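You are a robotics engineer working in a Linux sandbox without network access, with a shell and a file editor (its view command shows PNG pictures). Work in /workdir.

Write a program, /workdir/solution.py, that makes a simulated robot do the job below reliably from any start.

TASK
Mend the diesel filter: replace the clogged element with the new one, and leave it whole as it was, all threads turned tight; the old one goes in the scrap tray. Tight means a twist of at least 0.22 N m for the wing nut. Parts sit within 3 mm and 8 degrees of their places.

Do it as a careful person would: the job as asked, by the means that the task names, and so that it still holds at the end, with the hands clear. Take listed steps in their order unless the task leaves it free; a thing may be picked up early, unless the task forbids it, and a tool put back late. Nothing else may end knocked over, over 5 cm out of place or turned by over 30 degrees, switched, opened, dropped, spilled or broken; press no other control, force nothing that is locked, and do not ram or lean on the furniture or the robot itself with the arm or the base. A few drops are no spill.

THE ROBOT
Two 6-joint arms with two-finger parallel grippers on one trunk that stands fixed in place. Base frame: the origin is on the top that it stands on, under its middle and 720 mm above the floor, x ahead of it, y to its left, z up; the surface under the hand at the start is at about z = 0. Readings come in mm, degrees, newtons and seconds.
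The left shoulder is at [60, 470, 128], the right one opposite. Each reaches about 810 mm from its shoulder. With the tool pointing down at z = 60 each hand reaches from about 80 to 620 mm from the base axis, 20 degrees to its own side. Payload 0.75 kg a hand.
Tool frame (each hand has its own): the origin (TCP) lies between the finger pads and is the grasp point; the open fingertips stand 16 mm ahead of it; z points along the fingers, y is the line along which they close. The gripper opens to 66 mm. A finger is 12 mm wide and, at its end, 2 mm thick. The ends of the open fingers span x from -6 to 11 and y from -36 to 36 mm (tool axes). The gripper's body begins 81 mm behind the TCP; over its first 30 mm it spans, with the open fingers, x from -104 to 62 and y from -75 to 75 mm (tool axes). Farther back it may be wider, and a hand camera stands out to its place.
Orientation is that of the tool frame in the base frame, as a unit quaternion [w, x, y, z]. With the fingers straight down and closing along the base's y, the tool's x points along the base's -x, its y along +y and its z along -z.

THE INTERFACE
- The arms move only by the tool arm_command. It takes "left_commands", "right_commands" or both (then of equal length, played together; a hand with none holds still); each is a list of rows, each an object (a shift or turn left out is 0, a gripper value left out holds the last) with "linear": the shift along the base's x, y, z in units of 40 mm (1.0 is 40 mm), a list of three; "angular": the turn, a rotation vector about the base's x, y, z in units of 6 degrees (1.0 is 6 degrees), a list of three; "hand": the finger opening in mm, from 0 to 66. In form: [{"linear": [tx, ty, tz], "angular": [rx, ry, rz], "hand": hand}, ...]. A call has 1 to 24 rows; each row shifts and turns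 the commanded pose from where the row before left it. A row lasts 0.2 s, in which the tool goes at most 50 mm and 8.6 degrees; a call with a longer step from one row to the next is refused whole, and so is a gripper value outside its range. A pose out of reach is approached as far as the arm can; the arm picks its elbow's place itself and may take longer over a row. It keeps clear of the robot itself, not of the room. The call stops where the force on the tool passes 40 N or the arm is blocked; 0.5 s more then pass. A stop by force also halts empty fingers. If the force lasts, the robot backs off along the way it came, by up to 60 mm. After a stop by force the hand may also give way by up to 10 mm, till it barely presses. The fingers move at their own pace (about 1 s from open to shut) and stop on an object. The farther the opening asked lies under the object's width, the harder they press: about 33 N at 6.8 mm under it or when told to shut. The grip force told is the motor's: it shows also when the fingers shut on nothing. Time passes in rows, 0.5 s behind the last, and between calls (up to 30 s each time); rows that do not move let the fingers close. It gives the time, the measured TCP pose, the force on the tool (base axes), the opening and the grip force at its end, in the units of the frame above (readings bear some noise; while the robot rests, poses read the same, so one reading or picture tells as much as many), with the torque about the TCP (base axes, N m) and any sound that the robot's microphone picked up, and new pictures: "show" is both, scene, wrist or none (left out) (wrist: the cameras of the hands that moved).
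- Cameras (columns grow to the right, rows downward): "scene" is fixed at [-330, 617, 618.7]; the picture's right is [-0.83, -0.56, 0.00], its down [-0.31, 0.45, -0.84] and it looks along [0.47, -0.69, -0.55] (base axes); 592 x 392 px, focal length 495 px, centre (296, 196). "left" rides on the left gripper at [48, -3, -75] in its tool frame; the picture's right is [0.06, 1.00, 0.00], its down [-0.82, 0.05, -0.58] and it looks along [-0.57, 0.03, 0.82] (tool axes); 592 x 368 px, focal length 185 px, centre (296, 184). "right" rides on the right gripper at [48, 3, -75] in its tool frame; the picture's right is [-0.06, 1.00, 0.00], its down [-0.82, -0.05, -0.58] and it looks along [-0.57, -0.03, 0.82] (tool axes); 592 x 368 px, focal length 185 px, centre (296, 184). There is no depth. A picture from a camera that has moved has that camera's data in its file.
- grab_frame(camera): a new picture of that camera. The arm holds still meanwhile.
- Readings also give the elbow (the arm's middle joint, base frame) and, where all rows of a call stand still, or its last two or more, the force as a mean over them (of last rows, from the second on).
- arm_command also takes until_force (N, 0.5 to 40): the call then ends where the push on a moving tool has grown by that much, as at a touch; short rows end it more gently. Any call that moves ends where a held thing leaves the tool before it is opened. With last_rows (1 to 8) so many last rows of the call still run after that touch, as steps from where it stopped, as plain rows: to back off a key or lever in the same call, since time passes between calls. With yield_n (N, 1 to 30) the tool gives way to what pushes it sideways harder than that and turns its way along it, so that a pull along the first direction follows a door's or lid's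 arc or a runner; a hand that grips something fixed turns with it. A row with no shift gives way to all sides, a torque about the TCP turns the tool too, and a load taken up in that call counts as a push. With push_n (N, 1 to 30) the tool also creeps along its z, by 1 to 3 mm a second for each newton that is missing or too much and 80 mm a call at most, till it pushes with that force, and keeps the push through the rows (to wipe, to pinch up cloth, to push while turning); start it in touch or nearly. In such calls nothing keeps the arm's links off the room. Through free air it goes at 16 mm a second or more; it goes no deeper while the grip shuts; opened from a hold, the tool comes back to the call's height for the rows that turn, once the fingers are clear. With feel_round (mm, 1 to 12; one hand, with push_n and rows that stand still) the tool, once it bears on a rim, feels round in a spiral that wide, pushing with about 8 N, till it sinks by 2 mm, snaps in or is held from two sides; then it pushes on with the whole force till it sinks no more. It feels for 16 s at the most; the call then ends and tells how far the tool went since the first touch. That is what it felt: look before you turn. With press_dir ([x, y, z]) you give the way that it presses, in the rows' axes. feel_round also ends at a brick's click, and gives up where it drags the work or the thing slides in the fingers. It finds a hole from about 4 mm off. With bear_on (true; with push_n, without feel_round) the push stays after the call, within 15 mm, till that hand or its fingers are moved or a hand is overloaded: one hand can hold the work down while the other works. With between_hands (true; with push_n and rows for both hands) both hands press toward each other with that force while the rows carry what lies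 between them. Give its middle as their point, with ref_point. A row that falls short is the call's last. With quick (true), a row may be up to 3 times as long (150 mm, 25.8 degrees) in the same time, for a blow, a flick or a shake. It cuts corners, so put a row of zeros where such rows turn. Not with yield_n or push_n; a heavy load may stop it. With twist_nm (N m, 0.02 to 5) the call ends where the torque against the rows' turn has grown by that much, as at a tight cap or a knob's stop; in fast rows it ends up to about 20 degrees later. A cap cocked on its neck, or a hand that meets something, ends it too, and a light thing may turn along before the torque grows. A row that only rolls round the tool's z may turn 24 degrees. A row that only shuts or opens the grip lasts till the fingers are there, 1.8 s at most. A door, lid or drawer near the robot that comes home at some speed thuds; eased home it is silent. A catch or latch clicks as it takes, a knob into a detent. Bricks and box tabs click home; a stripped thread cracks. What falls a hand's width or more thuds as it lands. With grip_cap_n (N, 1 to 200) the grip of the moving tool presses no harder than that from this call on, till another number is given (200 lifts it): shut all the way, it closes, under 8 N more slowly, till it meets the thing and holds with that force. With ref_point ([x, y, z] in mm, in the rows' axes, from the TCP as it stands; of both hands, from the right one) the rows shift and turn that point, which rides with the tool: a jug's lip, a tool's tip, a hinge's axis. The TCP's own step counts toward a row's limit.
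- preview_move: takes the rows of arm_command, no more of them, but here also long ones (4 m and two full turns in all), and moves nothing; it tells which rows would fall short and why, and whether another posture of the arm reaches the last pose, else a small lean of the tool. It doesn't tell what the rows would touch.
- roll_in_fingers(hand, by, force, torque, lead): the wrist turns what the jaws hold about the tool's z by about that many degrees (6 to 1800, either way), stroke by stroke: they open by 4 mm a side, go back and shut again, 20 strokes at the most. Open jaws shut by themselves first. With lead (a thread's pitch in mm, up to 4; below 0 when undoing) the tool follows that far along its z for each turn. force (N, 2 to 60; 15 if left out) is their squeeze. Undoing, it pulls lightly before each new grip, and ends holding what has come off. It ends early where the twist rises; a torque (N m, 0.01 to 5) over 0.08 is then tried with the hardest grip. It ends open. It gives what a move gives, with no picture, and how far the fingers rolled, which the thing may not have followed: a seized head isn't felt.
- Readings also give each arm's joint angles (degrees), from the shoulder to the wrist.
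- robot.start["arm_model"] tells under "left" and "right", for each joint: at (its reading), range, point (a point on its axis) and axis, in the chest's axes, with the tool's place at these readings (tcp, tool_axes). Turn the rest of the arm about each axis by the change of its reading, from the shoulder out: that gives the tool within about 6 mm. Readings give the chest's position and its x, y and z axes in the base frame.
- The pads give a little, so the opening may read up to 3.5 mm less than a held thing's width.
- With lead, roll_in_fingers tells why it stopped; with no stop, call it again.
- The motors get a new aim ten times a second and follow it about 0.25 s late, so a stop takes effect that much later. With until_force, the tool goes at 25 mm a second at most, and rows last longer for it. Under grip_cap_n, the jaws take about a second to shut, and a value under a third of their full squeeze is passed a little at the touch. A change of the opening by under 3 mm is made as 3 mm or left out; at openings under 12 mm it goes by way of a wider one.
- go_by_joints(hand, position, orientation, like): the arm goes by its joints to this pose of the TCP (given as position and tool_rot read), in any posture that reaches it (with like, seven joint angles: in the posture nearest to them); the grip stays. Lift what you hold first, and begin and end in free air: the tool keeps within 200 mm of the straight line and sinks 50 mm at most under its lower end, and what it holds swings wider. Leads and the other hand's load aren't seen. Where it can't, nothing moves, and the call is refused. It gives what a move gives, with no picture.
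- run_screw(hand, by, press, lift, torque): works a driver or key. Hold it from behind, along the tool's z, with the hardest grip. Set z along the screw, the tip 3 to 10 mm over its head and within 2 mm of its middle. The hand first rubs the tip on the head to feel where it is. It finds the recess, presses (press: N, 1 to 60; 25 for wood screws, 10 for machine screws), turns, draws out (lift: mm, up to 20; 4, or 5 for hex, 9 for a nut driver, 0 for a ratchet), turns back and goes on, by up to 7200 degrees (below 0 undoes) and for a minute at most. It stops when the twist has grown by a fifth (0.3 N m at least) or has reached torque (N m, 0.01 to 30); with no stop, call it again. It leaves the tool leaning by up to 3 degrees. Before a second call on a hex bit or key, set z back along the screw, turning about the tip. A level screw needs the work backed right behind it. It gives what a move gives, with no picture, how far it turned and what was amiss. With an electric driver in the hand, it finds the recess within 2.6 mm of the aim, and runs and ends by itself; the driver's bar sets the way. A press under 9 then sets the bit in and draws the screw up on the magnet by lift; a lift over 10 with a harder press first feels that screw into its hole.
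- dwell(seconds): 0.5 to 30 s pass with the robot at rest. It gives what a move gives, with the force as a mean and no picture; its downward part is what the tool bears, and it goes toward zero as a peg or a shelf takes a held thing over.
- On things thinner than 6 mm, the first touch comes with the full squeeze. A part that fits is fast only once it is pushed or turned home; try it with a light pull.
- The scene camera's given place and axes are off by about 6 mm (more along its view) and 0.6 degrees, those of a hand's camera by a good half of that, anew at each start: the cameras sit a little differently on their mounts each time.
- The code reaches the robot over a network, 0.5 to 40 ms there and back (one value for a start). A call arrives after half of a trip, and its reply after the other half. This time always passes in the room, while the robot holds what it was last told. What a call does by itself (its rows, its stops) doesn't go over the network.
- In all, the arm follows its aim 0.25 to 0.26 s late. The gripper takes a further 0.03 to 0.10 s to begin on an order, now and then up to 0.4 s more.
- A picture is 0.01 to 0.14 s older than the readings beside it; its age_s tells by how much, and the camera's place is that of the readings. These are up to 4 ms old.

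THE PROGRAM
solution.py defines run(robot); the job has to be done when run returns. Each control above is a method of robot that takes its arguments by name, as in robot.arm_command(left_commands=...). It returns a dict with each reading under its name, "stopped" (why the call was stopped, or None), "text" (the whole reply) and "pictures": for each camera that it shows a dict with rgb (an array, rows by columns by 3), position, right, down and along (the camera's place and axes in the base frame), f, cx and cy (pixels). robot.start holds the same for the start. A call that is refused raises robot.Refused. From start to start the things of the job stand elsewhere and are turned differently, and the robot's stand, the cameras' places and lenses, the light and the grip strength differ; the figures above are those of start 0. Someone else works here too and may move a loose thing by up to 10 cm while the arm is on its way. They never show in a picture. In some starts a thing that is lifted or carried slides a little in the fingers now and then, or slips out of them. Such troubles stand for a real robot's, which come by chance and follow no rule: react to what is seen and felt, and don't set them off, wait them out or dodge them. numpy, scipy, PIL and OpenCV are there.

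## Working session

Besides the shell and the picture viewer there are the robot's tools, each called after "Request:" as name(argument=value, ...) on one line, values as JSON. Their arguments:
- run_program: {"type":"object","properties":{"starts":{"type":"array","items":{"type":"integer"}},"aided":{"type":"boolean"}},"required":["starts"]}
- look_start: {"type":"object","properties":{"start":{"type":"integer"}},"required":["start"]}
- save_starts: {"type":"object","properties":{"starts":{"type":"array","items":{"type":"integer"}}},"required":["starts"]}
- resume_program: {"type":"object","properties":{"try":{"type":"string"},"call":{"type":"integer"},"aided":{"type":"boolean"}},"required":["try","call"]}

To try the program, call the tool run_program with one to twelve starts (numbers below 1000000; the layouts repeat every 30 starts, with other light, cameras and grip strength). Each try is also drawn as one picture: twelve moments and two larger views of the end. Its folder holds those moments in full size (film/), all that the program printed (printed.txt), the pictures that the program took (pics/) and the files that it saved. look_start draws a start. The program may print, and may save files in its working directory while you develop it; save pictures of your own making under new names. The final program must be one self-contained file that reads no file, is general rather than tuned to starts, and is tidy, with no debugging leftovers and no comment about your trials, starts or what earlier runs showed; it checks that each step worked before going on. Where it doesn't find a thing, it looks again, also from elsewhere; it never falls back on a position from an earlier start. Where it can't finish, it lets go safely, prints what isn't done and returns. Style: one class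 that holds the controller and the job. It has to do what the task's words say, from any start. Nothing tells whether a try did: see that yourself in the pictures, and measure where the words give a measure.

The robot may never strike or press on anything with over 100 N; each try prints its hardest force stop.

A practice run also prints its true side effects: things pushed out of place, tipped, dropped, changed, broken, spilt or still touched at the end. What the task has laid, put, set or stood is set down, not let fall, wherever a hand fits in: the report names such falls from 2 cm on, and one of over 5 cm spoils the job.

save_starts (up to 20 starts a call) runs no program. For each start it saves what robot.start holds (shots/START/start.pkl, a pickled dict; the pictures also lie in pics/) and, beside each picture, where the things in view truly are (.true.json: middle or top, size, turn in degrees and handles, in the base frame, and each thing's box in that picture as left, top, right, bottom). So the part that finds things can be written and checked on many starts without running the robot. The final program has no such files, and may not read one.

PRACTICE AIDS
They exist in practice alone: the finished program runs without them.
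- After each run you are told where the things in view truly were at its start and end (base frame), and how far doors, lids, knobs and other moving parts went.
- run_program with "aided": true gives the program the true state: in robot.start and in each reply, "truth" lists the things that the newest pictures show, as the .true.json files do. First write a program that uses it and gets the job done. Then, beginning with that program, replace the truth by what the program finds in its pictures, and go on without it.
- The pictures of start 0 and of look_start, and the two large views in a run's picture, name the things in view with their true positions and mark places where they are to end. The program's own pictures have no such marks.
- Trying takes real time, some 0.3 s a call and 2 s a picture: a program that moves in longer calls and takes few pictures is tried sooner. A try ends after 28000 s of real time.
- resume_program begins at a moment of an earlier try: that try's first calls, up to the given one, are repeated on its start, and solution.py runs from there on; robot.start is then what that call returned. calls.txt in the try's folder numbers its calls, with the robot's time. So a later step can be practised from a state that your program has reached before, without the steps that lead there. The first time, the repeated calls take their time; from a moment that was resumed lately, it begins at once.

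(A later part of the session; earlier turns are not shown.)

View /tmp/m.png

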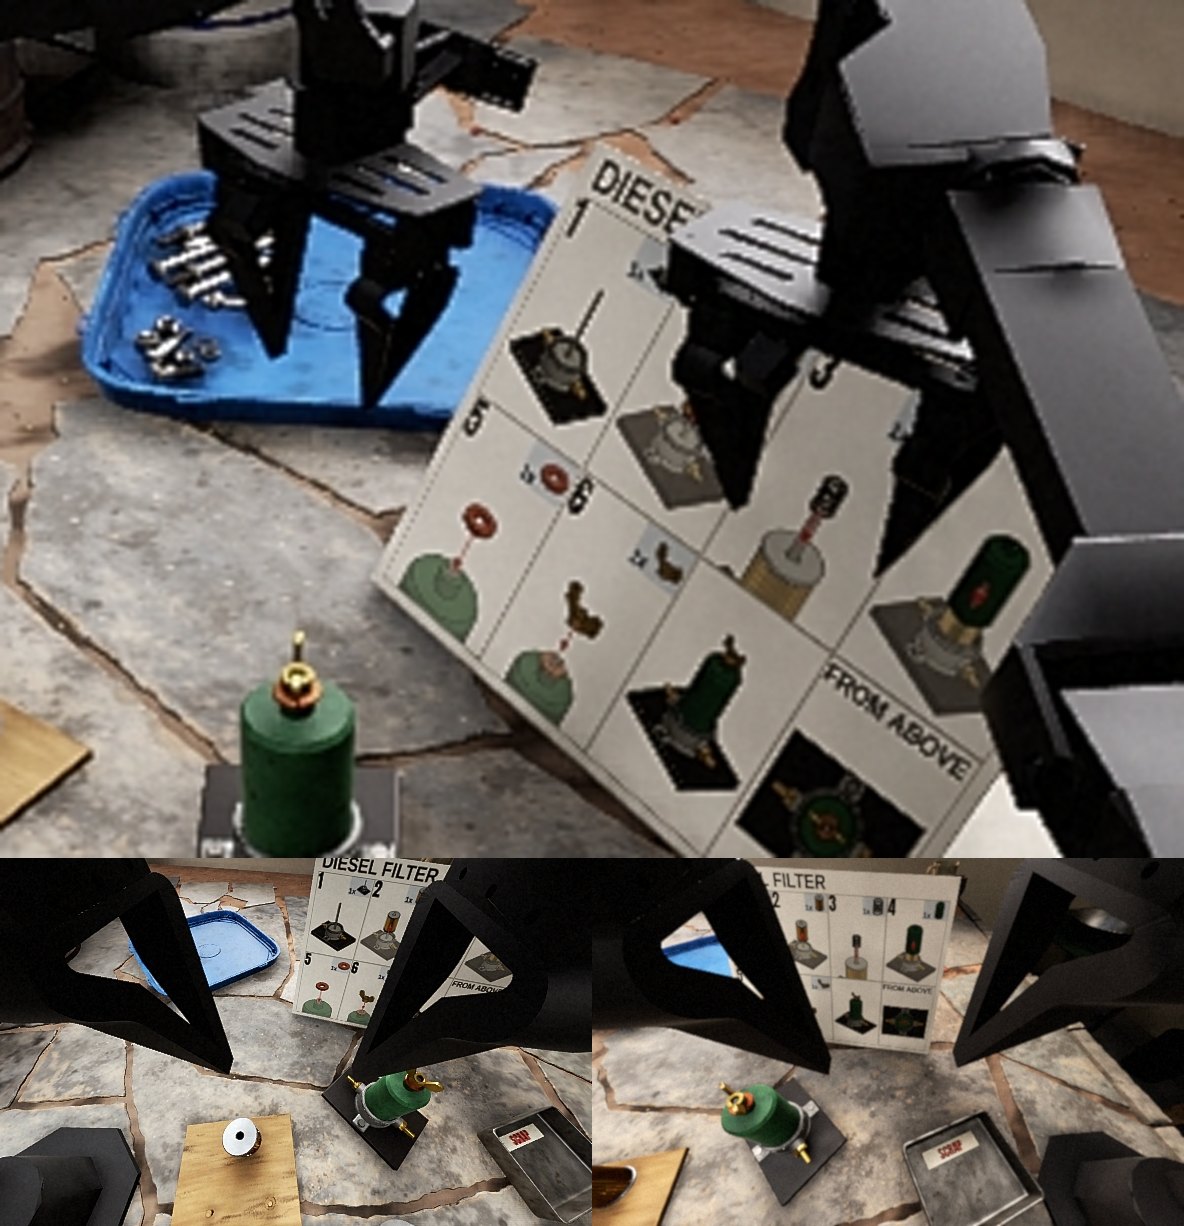

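```bash
cd /workdir; cat src/10_kin.py src/30_calib.py
```

```text
    # ------------------------------------------------------------------ kinematics

    def arm_model(self, hand):
        """Joint axes of an arm, with its still unknown joint offsets and camera mount error."""
        model = self.robot.start['arm_model'][hand]
        chest = np.array(self.robot.start['chest position'], float)
        used = [j for j, axis in enumerate(model['axis']) if np.any(axis)]
        axes = np.array(model['axis'], float)[used]
        return Record(used=used, axes=axes / np.linalg.norm(axes, axis=1, keepdims=True),
                      points=np.array(model['point'], float)[used] + chest,
                      at=np.array(model['at'], float)[used], limits=np.array(model['range'], float)[used],
                      tcp=np.array(model['tcp'], float) + chest,
                      rot=nearest_rotation(np.array(model['tool_axes']).T),
                      errors=np.zeros(12), aim=None, goal=None, planned=None, load=None)

    def forward(self, hand, joints):
        """Tool position, tool axes and Jacobian (mm and degrees per degree) at these joint angles."""
        arm = self.arms[hand]
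        rot, shift, points, axes = np.eye(3), np.zeros(3), [], []
        steps = from_vector(arm.axes * (joints - arm.at)[:, None])
        for axis, point, step in zip(arm.axes, arm.points, steps):
            points.append(rot @ point + shift)
            axes.append(rot @ axis)
            shift = shift + rot @ (point - step @ point)
            rot = rot @ step
        tcp, axes = rot @ arm.tcp + shift, np.array(axes)
        return tcp, rot @ arm.rot, np.vstack([np.radians(np.cross(axes, tcp - np.array(points))).T, axes.T])

    def inverse(self, hand, position, rot, joints):
        """Joint angles near the given ones that reach a pose, or None."""
        joints = np.array(joints, float)
        for _ in range(60):
            tcp, axes, jacobian = self.forward(hand, joints)
            miss = np.r_[position - tcp, to_vector(rot @ axes.T)]
            if np.abs(miss).max() < 1e-3:
                return joints
            step = np.linalg.solve(jacobian.T @ jacobian + 1e-4 * np.eye(6), jacobian.T @ miss)
            joints += step / max(1.0, np.abs(step).max() / 12)
            joints[2] = max(joints[2], LEAST_BEND)
        return None

    def read_pose(self, hand, reply):
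        w, x, y, z = reply[hand + '_tool_rot']
        return np.array(reply[hand + '_position'], float), Rotation.from_quat([x, y, z, w]).as_matrix()

    def read_joints(self, hand, reply):
        return np.array(reply[hand + '_joint angles'], float)[self.arms[hand].used]

    def to_true(self, hand, joints, position, rot):
        """Where a frame that rides on the tool truly is, given where it is read."""
        read, read_rot, _ = self.forward(hand, joints)
        true, true_rot, _ = self.forward(hand, joints + self.arms[hand].errors[:6])
        change = true_rot @ read_rot.T
        return true + change @ (position - read), change @ rot

    def pose(self, hand):
        """True pose of the tool at the last reading."""
        return self.to_true(hand, self.read_joints(hand, self.now), *self.read_pose(hand, self.now))

    def heading(self, hand, position):
        """Direction from the shoulder to a place; at this yaw the wrist is in the middle of its roll."""
        x, y = position[:2] - self.arms[hand].points[1, :2]
        return np.degrees(np.arctan2(y, x))

    def yaw_and_swing(self, hand, position, rot):
        """Tool axes as a yaw within the wrist's roll and a swing away from the vertical."""
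        _, _, z, w = Rotation.from_matrix(rot @ DOWN).as_quat()
        heading = self.heading(hand, position)
        yaw = heading + wrap(2 * np.degrees(np.arctan2(z, w)) - heading)
        return yaw, to_vector(turn('z', -yaw) @ rot @ DOWN)

    def yaw(self, hand):
        return self.yaw_and_swing(hand, *self.pose(hand))[0]

    def stretch(self, hand, position, rot):
        """Distance from the shoulder to the wrist with the tool at a pose."""
        return np.linalg.norm(position - 200 * rot[:, 2] - self.arms[hand].points[1])

    def lean_for(self, hand, position):
        """The least lean toward the shoulder with which the tool reaches a place at ease."""
        heading = self.heading(hand, position)
        for lean in range(0, 30, 2):
            if self.stretch(hand, position, pointing_down(heading, lean)) <= WRIST_REACH:
                return float(lean)
        return 30.0

    def strain(self, hand, position, rot):
        """How far a pose takes the arm past its easy reach, a joint toward its end, or the wrist toward straight."""
        excess, (low, high) = self.stretch(hand, position, rot) - WRIST_REACH, self.arms[hand].limits.T
        if excess > 0:
            return excess
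        heading, yaw = self.heading(hand, position), self.yaw_and_swing(hand, position, rot)[0]
        joints = self.inverse(hand, position, rot, [-SIDE[hand] * heading, 0, 85, 0, 95, SIDE[hand] * (yaw - heading)])
        return 90.0 if joints is None else max(0.0, 25 - joints[4], *(low + 8 - joints), *(joints - high + 8))
    # ------------------------------------------------------------------ pictures and calibration

    def make_view(self, hand, reply):
        picture = reply['pictures'][hand]
        view = Record(hand=hand, rgb=np.asarray(picture['rgb'], np.uint8), f=float(picture['f']),
                      centre=np.array([picture['cx'], picture['cy']], float) - 0.5,
                      read_position=np.array(picture['position'], float),
                      read_rot=nearest_rotation(np.array([picture[k] for k in ('right', 'down', 'along')]).T),
                      joints=self.read_joints(hand, reply), read_tool=self.read_pose(hand, reply),
                      width=float(reply[hand + '_gripper_width']), features=None, tints={})
        self.place_view(view)
        return view

    def place_view(self, view):
        """Give a view its true camera and tool poses by the present calibration."""
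        errors = self.arms[view.hand].errors
        position, rot = self.to_true(view.hand, view.joints, view.read_position, view.read_rot)
        view.position, view.rot = position + rot @ errors[6:9], rot @ from_vector(errors[9:])
        view.tcp, view.tool_rot = self.to_true(view.hand, view.joints, *view.read_tool)

    @staticmethod
    def project(view, points):
        local = (np.asarray(points, float) - view.position) @ view.rot
        return view.f * local[..., :2] / np.maximum(local[..., 2:], 1e-3) + view.centre

    @staticmethod
    def rays(view, pixels):
        flat = (np.asarray(pixels, float) - view.centre) / view.f
        return np.concatenate([flat, np.ones(flat.shape[:-1] + (1,))], -1) @ view.rot.T

    def on_level(self, view, pixels, z):
        rays = self.rays(view, pixels)
        return view.position + rays * ((z - view.position[2]) / rays[..., 2:])

    @staticmethod
    def plan_to_picture(view, corner, scale, z):
        """Homography from a plan (columns along x, rows along y, at height z) to the picture."""
        lens = np.array([[view.f, 0, view.centre[0]], [0, view.f, view.centre[1]], [0, 0, 1]])
        origin = np.array([corner[0], corner[1], z]) - view.position
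        return lens @ view.rot.T @ np.column_stack([[scale, 0, 0], [0, scale, 0], origin])

    def plan(self, view, image, corner, scale, size, z):
        """An image of the view redrawn as seen from straight above, at height z."""
        return cv2.warpPerspective(image, self.plan_to_picture(view, corner, scale, z), tuple(size),
                                   flags=cv2.INTER_LINEAR | cv2.WARP_INVERSE_MAP)

    def clear_of_fingers(self, view):
        """Mask of the picture that the hand's own fingers do not cover."""
        height, width = view.rgb.shape[:2]
        mask = np.full((height, width), 255, np.uint8)
        mask[:2], mask[:, :2], mask[:, -2:] = 0, 0, 0
        for side in (-1, 1):
            finger = np.array([(11, 0, 18), (-6, 0, 18), (-22, 0, -50), (-10, 90, -62), (20, 90, -50), (22, 28, -35)], float)
            finger[:, 1] = side * (finger[:, 1] + view.width / 2 - 1)
            cv2.fillPoly(mask, [np.int32(self.project(view, view.tcp + finger @ view.tool_rot.T))], 0)
        mask[height - 50:] = 0
        return mask

    def table_features(self, view):
        """Marks of the table's pattern: their pixels and their descriptors, taken from a plan view."""
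        scale, size = 1.25, (520, 520)
        corner = self.on_level(view, view.centre - [0, 80], 0)[:2] - scale * np.array(size) / 2
        grey = cv2.cvtColor(view.rgb, cv2.COLOR_RGB2GRAY)
        to_picture = self.plan_to_picture(view, corner, scale, 0)
        flat = cv2.warpPerspective(grey, to_picture, size, flags=cv2.INTER_CUBIC | cv2.WARP_INVERSE_MAP)
        mask = cv2.erode(self.plan(view, self.clear_of_fingers(view), corner, scale, size, 0), np.ones((7, 7)))
        marks, descriptors = cv2.SIFT_create(1500, contrastThreshold=0.008).detectAndCompute(flat, mask)
        if len(marks) < 20:
            return None
        spots = np.array([mark.pt for mark in marks])
        return Record(xy=spots * scale + corner, pixels=cv2.perspectiveTransform(spots[None], to_picture)[0],
                      descriptors=descriptors)

    def match_views(self, a, b):
        """Pixel pairs of table marks that both views show."""
        first, second = a.features, b.features
        found = cv2.BFMatcher().knnMatch(first.descriptors, second.descriptors, k=2)
        pairs = np.array([(m.queryIdx, m.trainIdx) for m, other in found if m.distance < 0.75 * other.distance])
        if len(pairs) >= 15:
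            pairs = pairs[np.linalg.norm(first.xy[pairs[:, 0]] - second.xy[pairs[:, 1]], axis=1) < 110]
        if len(pairs) < 15:
            return None
        _, good = cv2.findHomography(first.xy[pairs[:, 0]], second.xy[pairs[:, 1]], cv2.RANSAC, 1.5)
        pairs = pairs[good[:, 0] > 0]
        return (a, b, first.pixels[pairs[:, 0]], second.pixels[pairs[:, 1]]) if len(pairs) >= 15 else None

    def add_to_survey(self, view):
        view.features = self.table_features(view)
        if view.features is not None:
            self.matches += [m for m in (self.match_views(other, view) for other in self.survey) if m]
            self.survey.append(view)

    def view_jacobian(self, view):
        """How the camera's position and axes (mm, radians) follow its arm's twelve errors."""
        tcp, _, jacobian = self.forward(view.hand, view.joints + self.arms[view.hand].errors[:6])
        out = np.zeros((6, 12))
        out[3:, :6] = np.radians(jacobian[3:])
        out[:3, :6] = jacobian[:3] + np.cross(out[3:, :6].T, view.position - tcp).T
        out[:3, 6:9], out[3:, 9:] = view.rot, np.radians(view.rot)
        return out

    def transfer(self, a, b, pixels_a, pixels_b):
        """Miss in view b of table points seen in view a, and its Jacobian by both camera poses."""
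        ground = self.on_level(a, pixels_a, 0)
        from_a, from_b = ground - a.position, ground - b.position
        local = from_b @ b.rot
        lens = np.zeros((len(local), 2, 3))
        lens[:, 0, 0] = lens[:, 1, 1] = b.f / local[:, 2]
        lens[:, :, 2] = -b.f * local[:, :2] / local[:, 2:] ** 2
        lens = lens @ b.rot.T
        slide = lens @ (np.eye(3) - (from_a / from_a[:, 2:])[:, :, None] * UP)
        jacobian = np.concatenate([slide, -slide @ skew(from_a), -lens, lens @ skew(from_b)], 2)
        return self.project(b, ground) - pixels_b, jacobian

    def calibrate(self):
        """Fit both arms' joint offsets and camera mounts so that all views agree on a flat table."""
        hands = list(self.arms)
        index = {id(view): i for i, view in enumerate(self.survey)}
        count = len(self.survey)
        spread = np.r_[np.tile([0.7, 0.7, 0.7, 3, 3, 3, 3, 3, 4, 0.4, 0.4, 0.4], 2),
                       np.tile([0.15] * 3 + [0.0004] * 3, count)]
        state = np.r_[self.arms[hands[0]].errors, self.arms[hands[1]].errors, np.zeros(6 * count)]
        for round_ in range(24):
            chain = np.zeros((6 * count, len(state)))
            chain[:, 24:] = np.eye(6 * count)
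            for i, view in enumerate(self.survey):
                self.place_view(view)
                own = state[24 + 6 * i:30 + 6 * i]
                view.position, view.rot = view.position + own[:3], from_vector(np.degrees(own[3:])) @ view.rot
                first = 12 * hands.index(view.hand)
                chain[6 * i:6 * i + 6, first:first + 12] = self.view_jacobian(view)
            normal, slope, misses = np.zeros((6 * count, 6 * count)), np.zeros(6 * count), []
            for a, b, pixels_a, pixels_b in self.matches:
                miss, jacobian = self.transfer(a, b, pixels_a, pixels_b)
                size = np.linalg.norm(miss, axis=1)
                weight = 1 / (1 + (size / max(0.4, 30 * 0.7 ** round_)) ** 2) / 0.5
                rows = (jacobian * weight[:, None, None]).reshape(-1, 12)
                slots = np.r_[6 * index[id(a)] + np.arange(6), 6 * index[id(b)] + np.arange(6)]
                normal[np.ix_(slots, slots)] += rows.T @ rows
                slope[slots] += rows.T @ (miss * weight[:, None]).ravel()
                misses.append(size)
            state -= np.linalg.solve(chain.T @ normal @ chain + np.diag(spread ** -2),
                                     chain.T @ slope + state * spread ** -2)
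            for i, hand in enumerate(hands):
                self.arms[hand].errors = state[12 * i:12 * i + 12].copy()
        for view in self.survey:
            self.place_view(view)
        return float(np.median(np.concatenate(misses)))
```

```bash
cd /workdir; cat src/40_fit.py src/50_find.py
```

```text
    # ------------------------------------------------------------------ fitting outlines

    def ring(self, view, centre, radius, axis=UP, span=(0, 180), count=36):
        """Points of a circle and points just outside them; span counts from the side facing the camera."""
        near = view.position - centre
        near = near - axis * (near @ axis)
        near = near / np.linalg.norm(near)
        angles = np.radians(np.linspace(span[0], span[1], count + 1)[1::2])
        angles = np.r_[angles, -angles][:, None]
        outward = np.cos(angles) * near + np.sin(angles) * np.cross(axis, near)
        return centre + radius * outward, np.cross(axis, outward), outward

    def flanks(self, view, centre, radius, low, high, axis=UP, count=12):
        """Points of the two side outlines of a cylinder, from low to high along its axis."""
        near = view.position - centre
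        near = near - axis * (near @ axis)
        angle = np.arccos(min(0.99, radius / np.linalg.norm(near))) * np.repeat([1, -1], count)[:, None]
        near = near / np.linalg.norm(near)
        outward = np.cos(angle) * near + np.sin(angle) * np.cross(axis, near)
        points = centre + radius * outward + np.tile(np.linspace(low, high, count), 2)[:, None] * axis
        return points, np.tile(axis, (2 * count, 1)), outward

    @staticmethod
    def sample(image, pixels):
        pixels = np.asarray(pixels, np.float32)
        return cv2.remap(image, pixels[..., 0], pixels[..., 1], cv2.INTER_LINEAR, borderMode=cv2.BORDER_REPLICATE)

    def find_edges(self, view, image, contour, reach, mask):
        """For each contour point the nearest strong edge across it: pixel, normal, strength, and if it is in view.

        A one-channel image has to fall from inside to outside; in a colour image any change counts.
        """
        points, along, outward = contour
        pixels = self.project(view, points)
        normals = (self.project(view, points + 0.1 * along) - pixels)[:, ::-1] * [1, -1]
        normals /= np.linalg.norm(normals, axis=1, keepdims=True) + 1e-12
        normals *= np.sign(np.sum(normals * (self.project(view, points + 0.1 * outward) - pixels), 1))[:, None]
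        offsets = np.arange(-reach - 1, reach + 1.01, 0.25)
        lines = pixels[:, None] + offsets[:, None] * normals[:, None]
        sideways = normals[:, None, ::-1] * [0.7, -0.7]
        values = sum(self.sample(image, lines + k * sideways) for k in (-1, 0, 1)) / 3
        fall = values[:, :-6] - values[:, 6:]
        fall = np.maximum(fall, 0) if fall.ndim == 2 else np.linalg.norm(fall, axis=2)
        offsets = offsets[3:-3]
        best = np.clip(np.argmax(fall * np.exp(-0.5 * (offsets / reach) ** 2), 1), 1, len(offsets) - 2)
        rows = np.arange(len(best))
        for _ in range(3):
            best = np.clip(best + np.sign(fall[rows, best + 1] - fall[rows, best - 1]).astype(int)
                           * (np.maximum(fall[rows, best + 1], fall[rows, best - 1]) > fall[rows, best]),
                           1, len(offsets) - 2)
        before, peak, after = fall[rows, best - 1], fall[rows, best], fall[rows, best + 1]
        shift = offsets[best] + 0.25 * np.clip(0.5 * (after - before) / (2 * peak - before - after + 1e-9), -1, 1)
        height, width = image.shape[:2]
        seen = (pixels > 2).all(1) & (pixels < [width - 3, height - 3]).all(1) & (self.sample(mask, pixels[None])[0] > 200)
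        return pixels + shift[:, None] * normals, normals, peak * seen * (peak >= np.maximum(before, after)), seen

    def fit_outline(self, views, outline, guess, spread, reaches=(4, 3, 2)):
        """Fit the numbers of a model to edges in the views.

        outline(view, numbers) lists (image, contour) pairs. Gives the numbers and the share of the
        visible contour that lies on an edge.
        """
        guess, spread = np.array(guess, float), np.array(spread, float)
        numbers, share = guess.copy(), 0.0
        for reach in reaches:
            edges = [self.find_edges(view, image, contour, reach, self.clear_of_fingers(view))
                     for view in views for image, contour in outline(view, numbers)]
            targets, normals, strength, seen = (np.concatenate(part) for part in zip(*edges))
            if np.count_nonzero(strength) < 8:
                return guess, 0.0
            weight = np.minimum(1, strength / np.percentile(strength[strength > 0], 60))

            def misses(trial):
                pixels = [self.project(view, contour[0]) for view in views for _, contour in outline(view, trial)]
                return np.sum((np.concatenate(pixels) - targets) * normals, 1)

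            slopes = np.column_stack([(misses(numbers + 0.01 * step) - misses(numbers)) / 0.01
                                      for step in np.diag(spread)])
            miss, step = misses(numbers), np.zeros(len(guess))
            for scale in np.geomspace(reach, max(0.5, reach / 5), 8):
                trust = (weight / (1 + ((miss + slopes @ step) / scale) ** 2) / 0.5) ** 2
                step = -np.linalg.solve(slopes.T * trust @ slopes + np.eye(len(guess)),
                                        slopes.T * trust @ miss + (numbers - guess) / spread)
            numbers = numbers + step * spread
            hits = (np.abs(miss + slopes @ step) < 1) & (strength > FAINT)
            share = hits.sum() / max(seen.sum(), 0.6 * len(seen) / len(views))
        return numbers, share

    def stack(self, views, image_of, corner, scale, size, z):
        """Mean of the views' images, each redrawn from above at height z, and how many show each spot."""
        total, count = 0, 0
        for view in views:
            seen = self.plan(view, self.clear_of_fingers(view), corner, scale, size, z) > 250
            flat = self.plan(view, image_of(view), corner, scale, size, z)
            total = total + flat * (seen if flat.ndim == 2 else seen[..., None])
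            count = count + seen
        return total / np.maximum(count if np.ndim(total) == 2 else count[..., None], 1), count

    def edge_field(self, views, corner, scale, size, z):
        """The direction of the edges that the views agree on at height z, as doubled angles in a plan."""
        total, count = 0, 0
        for view in views:
            seen = cv2.erode(self.plan(view, self.clear_of_fingers(view), corner, scale, size, z), np.ones((3, 3))) > 250
            flat = cv2.GaussianBlur(self.plan(view, np.sqrt(self.colour(view)), corner, scale, size, z), (0, 0), 0.7)
            slope = cv2.Sobel(flat, -1, 1, 0) + 1j * cv2.Sobel(flat, -1, 0, 1)
            total = total + seen * (slope ** 2).sum(2) / ((np.abs(slope) ** 2).sum(2) + 0.07 * scale ** 2)
            count = count + seen
        return total / (np.maximum(count, 1) + 0.5 * (len(views) > 3))

    def fine_edges(self, view):
        """The direction of a picture's sharp edges, as cosine and sine of the doubled angle, and where it is clear."""
        if 'edges' not in view.tints:
            image, seen = np.sqrt(self.colour(view)), np.pad(self.clear_of_fingers(view)[1:-1, 1:-1] > 0, 1)
            image -= cv2.GaussianBlur(image, (0, 0), 1.5)
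            across, down = cv2.Sobel(image, -1, 1, 0), cv2.Sobel(image, -1, 0, 1)
            cosine, sine, energy = (cv2.GaussianBlur(term.mean(2), (0, 0), 1)
                                    for term in (across ** 2 - down ** 2, 2 * across * down, across ** 2 + down ** 2))
            view.tints['edges'] = np.dstack([cosine / (energy + 0.015), sine / (energy + 0.015), seen]) * seen[..., None]
        return view.tints['edges']

    def match_outline(self, view, contours, shifts):
        """For each shift of some contours, how well the view's edges follow them, and the share of them in view."""
        points, along = (np.concatenate([contour[k] for contour in contours]) for k in (0, 1))
        doubled = 2 * np.angle((self.project(view, points + 0.1 * along) - self.project(view, points)) @ [1, 1j])
        edges = self.sample(self.fine_edges(view), self.project(view, points + shifts[:, None]))
        return -(edges[..., 0] @ np.cos(doubled) + edges[..., 1] @ np.sin(doubled)) / len(points), edges[..., 2].mean(1)

    @staticmethod
    def match_shape(field, points, normals):
        """For each spot of an edge field, how well the edges around it follow a shape (in cells, radians)."""
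        half = int(np.abs(points).max()) + 2
        kernel = np.zeros((2 * half + 1, 2 * half + 1), np.complex64)
        columns, rows = np.round(points).astype(int).T + half
        np.add.at(kernel, (rows, columns), np.exp(2j * normals) / len(points))
        return sum(cv2.filter2D(take(field).astype(np.float32), -1, take(kernel).copy()) for take in (np.real, np.imag))

    def match_circle(self, field, radius):
        angles = np.linspace(0, 2 * np.pi, 180, endpoint=False)
        return self.match_shape(field, radius * np.column_stack([np.cos(angles), np.sin(angles)]), angles)

    @staticmethod
    def disc_mean(image, radius):
        half = int(np.ceil(radius))
        disc = np.float32(np.hypot(*np.mgrid[-half:half + 1, -half:half + 1]) <= radius)
        return cv2.filter2D(np.float32(image), -1, disc / disc.sum())

    @staticmethod
    def cells(corner, scale, size):
        """The spot that each cell of a plan stands for."""
        return corner + scale * np.dstack(np.meshgrid(np.arange(size[0]), np.arange(size[1])))

    @staticmethod
    def peak(score, corner, scale):
        return corner + scale * np.array(np.unravel_index(score.argmax(), score.shape)[::-1]), float(score.max())

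    # ------------------------------------------------------------------ colours

    def colour(self, view):
        """The view's picture with the camera's colour cast taken out and the table at about 1."""
        if 'colour' not in view.tints:
            view.tints['colour'] = view.rgb.astype(np.float32) / self.white[view.hand].astype(np.float32)
        return view.tints['colour']

    def tint(self, view, name):
        """How much of a tint each pixel has; it is linear in the colours, so its edges lie true."""
        if name not in view.tints:
            view.tints[name] = self.colour(view) @ np.float32(TINTS[name])
        return view.tints[name]

    def purity(self, view, name):
        """From 0 to 1, how surely each pixel has a tint, whatever its brightness."""
        if ('pure', name) not in view.tints:
            red, green, blue = np.moveaxis(self.colour(view) + 0.06, 2, 0)
            if name == 'brass':
                pure = np.clip(2.35 - 3 * blue / np.minimum(red, green), 0, 1) * np.clip(3.7 - 2.2 * red / green, 0, 1)
            elif name == 'green':
                glare = (view.rgb[..., 1] > 245) & (view.rgb[..., 0] < 240)
                pure = np.clip(np.minimum(green - red, 2 * (green - blue) + glare) * 18 / (red + green + blue + 0.2) - 0.5, 0, 1)
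            else:
                pure = np.clip(self.tint(view, name) / (self.tint(view, 'light') + 0.12) - 0.25, 0, 1)
            view.tints['pure', name] = pure
        return view.tints['pure', name]

    def set_white(self, hand):
        """The table's colour in a hand's pictures."""
        pixels = np.concatenate([self.sample(view.rgb, view.features.pixels[None])[0]
                                 for view in self.survey if view.hand == hand]).astype(float)
        level = np.median(pixels.mean(1))
        bright = pixels[(pixels.mean(1) > 0.7 * level) & (pixels.max(1) < 250)]
        self.white[hand] = level * np.median(bright / bright.mean(1, keepdims=True), 0)

    # ------------------------------------------------------------------ finding the things

    def outline(self, part, view, foot, axis=UP):
        """The edges that a part shows with its foot at a point, each with the image that has them."""
        def ring(z, radius, span, count=16):
            return self.ring(view, foot + z * axis, radius, axis, span, count)

        colour = self.colour(view)
        if part.name == 'washer':
            copper = self.tint(view, 'copper')
            return [(copper, ring(3, 11.9, (80, 180))), (copper, ring(0, 11.9, (0, 80))),
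                    (-copper, ring(3, 4.8, (0, 80), 8))]
        if part.name == 'wing nut':
            return [(colour, ring(10, 7.9, (115, 180), 10)), (colour, ring(0, 7.9, (0, 60), 10)),
                    (colour, ring(10, 7.9, (0, 60), 6)), (colour, ring(10, 4.7, (0, 180), 16))]
        if part.name == 'cover':
            green = self.tint(view, 'green')
            return [(green, ring(0, 28.9, (0, 55), 20)), (green, self.flanks(view, foot, 28.9, 8, 70, axis)),
                    (green, ring(84, 26.2, (130, 180), 8)), (colour, ring(84, 26, (0, 75))),
                    (colour, ring(94, 9, (0, 70), 8)), (colour, ring(94, 4.5, (0, 180), 10))]
        if part.name == 'spring':
            return [(colour, ring(18.5, 8.1, (90, 180))), (colour, ring(0.5, 8.1, (0, 70), 10)),
                    (colour, self.flanks(view, foot, 8.2, 2, 17, axis, 8))]
        return [(colour, ring(60, 22.4, (70, 180), 24)), (colour, ring(60, 5.3, (0, 180))),
                (colour, ring(0, 22.4, (0, 50)))]

    def side_outline(self, part, view, foot, axis, roll):
        """The edges that a part shows when it lies with its foot at a point, and points of its body."""
        def end(z, radius, facing, count=12):
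            whole = facing * axis @ (view.position - foot - z * axis) > 0
            return self.ring(view, foot + z * axis, radius, axis, (0, 180 if whole else 80), count)

        body = foot + np.linspace(0.1, 0.95, 6)[:, None] * part.height * axis
        if part.name == 'spring':
            return ([self.ring(view, foot + z * axis, 7, axis, (0, 60), 6) for z in np.linspace(1, 18, 7)]
                    + [self.flanks(view, foot, radius, 1, 18, axis, 6) for radius in (9, 12)]), body
        if part.name == 'wing nut':
            across = from_vector(roll * axis) @ np.cross(UP, axis)
            wings = [foot + WING @ [side * across, axis] for side in (-1, 1)]
            contours = [(wing[:-1] + share * np.diff(wing, axis=0), np.diff(wing, axis=0))
                        for wing in wings for share in (0.2, 0.5, 0.8)]
            body = [body[1], body[2]] + [(wing[k] + wing[-1 - k]) / 2 for wing in wings for k in (0, 1, 2)]
            return contours + [end(0, 7.9, -1, 6), end(10, 7.9, 1, 6)], np.array(body)
        if part.name == 'washer':
            return [end(0, 11.9, -1), end(3, 11.9, 1)], self.ring(view, body[3], 10, axis, (0, 90), 6)[0]
        if part.name == 'cover':
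            return [end(0, 28.9, -1), self.flanks(view, foot, 28.9, 4, 74, axis), end(84, 26, 1), end(94, 9, 1, 6),
                    self.flanks(view, foot, 9, 87, 92, axis, 3)], body
        return [end(0, 22.4, -1, 16), end(60, 22.4, 1, 16), self.flanks(view, foot, 21.5, 5, 55, axis)], body

    def likeness(self, part, views, corner, scale, size, ground):
        """Plan of how much each spot looks like the part standing upright on a level."""
        circles = {
            'washer': [(3, 11.9, 0.4), (3, 4.8, 0.25)],
            'wing nut': [(10, 7.9, 0.3), (10, 4.7, 0.35)],
            'cover': [(84, 26, 0.3), (94, 9, 0.15), (94, 4.5, 0.1)],
            'spring': [(19, 8.0, 0.5), (19, 6.2, 0.5)],
        }.get(part.name, [(60, 22.3, 0.7), (60, 5.3, 0.3)])
        fields = {z: self.edge_field(views, corner, scale, size, ground + z) for z in {z for z, _, _ in circles}}
        score = sum(share * self.match_circle(fields[z], r / scale) for z, r, share in circles)
        if part.tint:
            top, radius, _ = circles[0]
            tinted = self.stack(views, lambda view: self.purity(view, part.tint), corner, scale, size, ground + top)[0]
            score += (1 - sum(share for _, _, share in circles)) * self.disc_mean(tinted, radius / scale)
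        return score

    def spot_part(self, part, views, around, reach):
        """The likeliest place of an upright part near a point, and its likeness."""
        scale = 0.7 if part.height < 50 else 1.4
        half = int((reach + part.radius + 5) / scale)
        corner, size = around[:2] - scale * half, (2 * half + 1, 2 * half + 1)
        score = self.likeness(part, views, corner, scale, size, around[2])
        score[np.linalg.norm(self.cells(corner, scale, size) - around[:2], axis=2) > reach] = 0
        spot, likeness = self.peak(score, corner, scale)
        return np.r_[spot, around[2]], likeness

    def seat_likeness(self, part, view):
        """How much a view shows a part on its seat; of the spring, only the sides of its top stand out there."""
        foot = np.r_[self.stud, part.seat]
        if part.name != 'spring':
            return self.spot_part(part, [view], foot, 4)[1]
        rim = self.ring(view, foot + 18.5 * UP, 8.1, UP, (60, 150), 20)
        return self.match_outline(view, [rim], np.array([np.r_[0.6 * offset, 0] for offset in SPIRAL]))[0].max()

    def spot_lying(self, part, views, around, reach):
        """The likeliest pose of a part that lies on a level near a point; the washer may also lean on an edge."""
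        close = reach < 20
        step, spacing = (1.2, 6) if close else (2.6, 15)
        ticks = np.arange(-(reach // step), reach // step + 1) * step
        shifts, found = np.array([(x, y, 0) for x in ticks for y in ticks]), []
        stances = {'wing nut': [(90, 0), (90, -17), (90, 17)], 'washer': [(90, 0), (60, 0), (35, 0)]}.get(part.name, [(90, 0)])
        for tilt, roll in stances if close else stances[:1]:
            for heading in range(0, 360 if tilt < 90 or part.name in ('wing nut', 'cover') else 180, spacing):
                axis, total, count = turn('z', heading) @ turn('y', tilt) @ UP, 0, 0
                foot = around + part.girth * np.hypot(*axis[:2]) * UP - part.height / 2 * axis * [1, 1, 0]
                for view in views:
                    contours, body = self.side_outline(part, view, foot, axis, roll)
                    score, seen = self.match_outline(view, contours, shifts)
                    pixels = self.project(view, body + shifts[:, None])
                    if part.tint:
                        score = 0.65 * score + 0.35 * seen * self.sample(self.purity(view, part.tint), pixels).mean(1)
                    elif part.name == 'spring':     # red lettering is as ribbed as its coils
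                        score -= seen * self.sample(self.purity(view, 'red'), pixels).mean(1)
                    total, count = total + score, count + seen
                score = total / np.maximum(count, 0.5 * count + min(1, len(views) / 2))
                found.append(Record(odds=score.max() / part.lies, foot=foot + shifts[score.argmax()], axis=axis))
        return max(found, key=lambda pose: pose.odds)

    def spot_pose(self, part, views, around, reach, levels):
        """The likeliest pose of a part that stands or lies near a point; from odds of 1 on, the views show it so."""
        found = []
        for level in levels:
            foot, likeness = self.spot_part(part, views, np.r_[around[:2], level], 1.2 * reach)
            found.append(Record(odds=likeness / part.stands, foot=foot, axis=UP, middle=foot[:2], level=level))
            pose = self.spot_lying(part, views, np.r_[around[:2], level], reach)
            found.append(Record(middle=(pose.foot + part.height / 2 * pose.axis)[:2], level=level, **vars(pose)))
        return max(found, key=lambda pose: pose.odds)

    def spot_slide(self, view, part):
        """The swing and the shift, in the tool's frame, by which a held part has most likely slid."""
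        shifts, found = np.array([(x, 0, z) for x in np.arange(-12, 12.1, 0.8) for z in range(-4, 25)]), []
        for angle in range(-44, 45, 2):
            rot = view.tool_rot @ turn('y', angle)
            outline = self.outline(part, view, view.tcp + rot @ part.held_foot, rot @ part.held_axis)
            score = self.match_outline(view, [contour for _, contour in outline], shifts @ view.tool_rot.T)[0]
            score -= 0.002 * abs(angle) + 0.004 * np.linalg.norm(shifts, axis=1)
            found.append((score.max(), angle, shifts[score.argmax()]))
        return max(found, key=lambda slide: slide[0])[1:]

    def fit_part(self, part, views, foot, rise=0.01):
        """The foot of an upright part, from a guess within a millimetre or two across and the given rise."""
        return self.fit_outline(views, lambda view, foot: self.outline(part, view, foot), foot, [2, 2, rise], (3, 2, 2))[0]

    def fit_held(self, view, part):
        """Foot and axis, in the tool's frame, of the part in the fingers, and the share of its edges seen."""
        def held(numbers):
            swing = turn('y', numbers[3])
            return numbers[:3] + swing @ part.held_foot, swing @ part.held_axis

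        def outline(_, numbers):
            foot, axis = held(numbers)
            return self.outline(part, view, view.tcp + view.tool_rot @ foot, view.tool_rot @ axis)

        numbers, share = self.fit_outline([view], outline, np.zeros(4), [1.5, 0.3, 0.7, 1.5], (5, 3, 2))
        return (*held(numbers), share)

    def fit_stud(self, views, guess):
        """The stud's place, from the inner edge of the cup's rim, and the share of that edge seen."""
        def rim(view, xy):
            return [(-self.tint(view, 'light'), self.ring(view, np.r_[xy, 46], 30.1, span=(0, 85), count=40))]

        return self.fit_outline(views, rim, guess, [3, 3], (3, 2, 2))

    def spot_filter(self, views, around, reach):
        """The stud's likeliest place near a point, by the green cover or else by the cup's rim, and its likeness."""
        scale, half = 2.0, int(reach / 2 + 20)
        corner, size = around - scale * half, (2 * half + 1, 2 * half + 1)
        if self.parts['cover'].mounted:
            green = [self.stack(views, lambda view: self.purity(view, 'green'), corner, scale, size, z)[0] for z in (60, 90, 120)]
            score = self.disc_mean(np.mean(green, 0), 13)
        else:
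            field = self.edge_field(views, corner, scale, size, 46)
            score = self.match_circle(field, 30.1 / scale) + self.match_circle(field, 34 / scale)
        score[np.linalg.norm(self.cells(corner, scale, size), axis=2) < 80] = 0     # the mast's foot is as round
        spot, likeness = self.peak(score, corner, scale)
        stud, share = max((self.fit_stud(views, spot + 3 * offset) for offset in SPIRAL), key=lambda fit: fit[1])
        return (stud if share > 0.3 else spot), likeness

    def spot_tray(self, views, corner, size):
        """Middle and yaw of the scrap tray, from its rim and its floor, and its likeness."""
        scale = 2.5
        levels = [(self.edge_field(views, corner, scale, [int(side / scale) for side in size], z), half)
                  for z, half in ((35, (72.5, 57.5)), (3, (70.5, 55.5)))]
        along, one = np.linspace(-0.85, 0.85, 60), np.ones(60)
        points = np.concatenate([np.column_stack(side) for side in ((along, one), (along, -one), (one, along), (-one, along))])
        normals = np.repeat([np.pi / 2, np.pi / 2, 0, 0], 60)
        found = []
        for yaw in range(0, 180, 3):
            score = sum(self.match_shape(field, points * half @ turn('z', yaw)[:2, :2].T / scale, normals + np.radians(yaw))
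                        for field, half in levels)
            found.append((*self.peak(score / 2, corner, scale), yaw))
        middle, likeness, yaw = max(found, key=lambda entry: entry[1])
        return Record(middle=middle, yaw=yaw), likeness

    def wing_direction(self, views, foot):
        """Heading of the wings of the nut that stands upright with its foot at a point, and how clearly."""
        headings = np.radians(np.arange(180.0))
        along = np.stack([np.cos(headings), np.sin(headings), 0 * headings], 1)
        spots = np.array([(side * r, z) for side in (-1, 1) for r, z in ((13, 13), (16, 16), (19, 18), (20, 20))])
        points = foot + along[:, None] * spots[:, :1] + UP * spots[:, 1:]
        brass = np.mean([self.sample(self.purity(view, 'brass'), self.project(view, points)) for view in views], 0)
        score = np.sqrt(brass[:, :4].mean(1) * brass[:, 4:].mean(1))
        swing = np.sum(np.maximum(0, score - 0.7 * score.max() - 0.3 * score.min()) * np.exp(2j * headings))
        return np.degrees(np.angle(swing)) / 2, score.max() - score.min()
```

```bash
cd /workdir; awk 'length>120{print FILENAME":"FNR":"length": "$0}' src/[0-9]*.py | wc -l; awk 'length>120{print FILENAME":"FNR":"$0}' src/[0-9]*.py | sed 's#src/##'
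```

```text
36
00_head.py:46:TINTS = {'light': (1 / 3, 1 / 3, 1 / 3), 'green': (-2.1, 3.5, -1.4), 'copper': (3.5, -3.5, 0), 'wood': (1.05, 2.45, -3.5),
05_init.py:5:                                   just_found=False, rescues=0, **dict(zip(FIGURES, figures))) for name, figures in PARTS.items()}
20_motion.py:22:        """Send the arm by its joints to the aim that it is thought to have, or so far off it; this makes the aim exact."""
30_calib.py:53:            finger = np.array([(11, 0, 18), (-6, 0, 18), (-22, 0, -50), (-10, 90, -62), (20, 90, -50), (22, 28, -35)], float)
40_fit.py:54:        seen = (pixels > 2).all(1) & (pixels < [width - 3, height - 3]).all(1) & (self.sample(mask, pixels[None])[0] > 200)
40_fit.py:103:            seen = cv2.erode(self.plan(view, self.clear_of_fingers(view), corner, scale, size, z), np.ones((3, 3))) > 250
40_fit.py:118:            view.tints['edges'] = np.dstack([cosine / (energy + 0.015), sine / (energy + 0.015), seen]) * seen[..., None]
40_fit.py:178:                pure = np.clip(np.minimum(green - red, 2 * (green - blue) + glare) * 18 / (red + green + blue + 0.2) - 0.5, 0, 1)
50_find.py:91:        stances = {'wing nut': [(90, 0), (90, -17), (90, 17)], 'washer': [(90, 0), (60, 0), (35, 0)]}.get(part.name, [(90, 0)])
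50_find.py:132:        return self.fit_outline(views, lambda view, foot: self.outline(part, view, foot), foot, [2, 2, rise], (3, 2, 2))[0]
50_find.py:159:            green = [self.stack(views, lambda view: self.purity(view, 'green'), corner, scale, size, z)[0] for z in (60, 90, 120)]
50_find.py:175:        points = np.concatenate([np.column_stack(side) for side in ((along, one), (along, -one), (one, along), (-one, along))])
50_find.py:179:            score = sum(self.match_shape(field, points * half @ turn('z', yaw)[:2, :2].T / scale, normals + np.radians(yaw))
55_plan.py:7:            seen = cv2.erode(self.plan(view, self.clear_of_fingers(view), corner, scale, size, z), np.ones((7, 7))) > 250
55_plan.py:8:            flat = np.log(self.plan(view, cv2.GaussianBlur(self.tint(view, 'light'), (0, 0), 0.7), corner, scale, size, z) + 0.08)
55_plan.py:57:        things += [(arm.points[1, :2], radius, top) for arm in self.arms.values() for radius, top in ((105, 70), (65, 200))]
55_plan.py:76:        body = [(x, y, -81) for x in (-104, -62, -20, 20, 62) for y in (-75, -38, 0, 38, 75) if abs(x) < 30 or abs(y) < 50]
55_plan.py:88:            gaps += [(np.linalg.norm(spots - middle, axis=1) - radius, top) for middle, radius, top in self.obstacles(part) + more]
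55_plan.py:89:            rooms += [np.where(tall > 15, (z - tall) / 2, 40).min(), np.hypot(x - np.clip(x, -MAST_LEAN * z, 0), y).min() - 24]
55_plan.py:115:        way = max(ways, key=lambda way: min([25] + [self.clearance(*pose, load) for pose in way]) + 4 * (way is ways[0]))
55_plan.py:131:        """Where the TCP has to be for the pads to take a part, and whether the fingertips should feel for its ground."""
55_plan.py:134:        return held - max(least, part.grip - part.hold) * rot[:, 2], least > part.grip - part.hold - 2.5 or part.height < 5
55_plan.py:141:        way = self.line(hand, (np.r_[self.stud, over[2]], pointing_down(self.heading(hand, self.stud))), (over, rot), 1000)
55_plan.py:142:        rooms = np.min([self.rooms(*pose, part) for pose in [(position, rot), ((position + over) / 2, rot)] + way[::-4]], 0)
55_plan.py:163:        costs = (0.4 * np.linalg.norm(spots - self.stud, axis=1) + 3 * np.maximum(0, 55 - room) + 12 * np.maximum(0, 36 - room)
55_plan.py:176:        """The tool's axes with which a hand takes a part that stands loose so as to get it over the stud, and the cost."""
55_plan.py:178:        lean = 0 if wings else max(self.lean_for(hand, np.r_[xy, self.carry_height(part)]) for xy in (self.stud, part.foot[:2]))
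55_plan.py:198:            cost += (3 * tilt + 4 * abs(lean) * axis[2] if tilt < RIGHTS_ITSELF else 200 * (1 + part.rescues) + abs(lean))
60_job.py:94:        """Odds against a pose: the first survey already showed the like of a small part there, or grips there failed."""
60_job.py:95:        before = self.spot_pose(part, self.survey, pose.middle, 2, [pose.level]).odds if pose.level + part.height < 50 else 0
60_job.py:96:        return 1.5 * max(0, before - 0.35) + 0.2 * sum(np.linalg.norm(place[:2] - pose.middle) < 25 for place, _ in self.tried)
60_job.py:120:                    views = self.look_round(self.nearer_hand(guess.middle), guess.middle, guess.level + part.height + 45)
60_job.py:123:                    best = max(best, (min(1.5, pose.odds) - self.doubt(part, pose), views, pose), key=lambda entry: entry[0])
60_job.py:179:            part.held_foot, part.held_axis = shift + turn('y', angle) @ part.held_foot, turn('y', angle) @ part.held_axis
60_job.py:424:            for x, y, z, yaw, pitch, roll in ((170, 160, 270, 0, 0, 0), (170, 70, 215, 65, 0, 0), (150, 50, 215, 0, 0, -14),
60_job.py:425:                                              (170, 70, 215, -65, 0, 0), (60, 210, 240, -120, 0, 0), (110, 280, 215, -170, 0, 0),
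```

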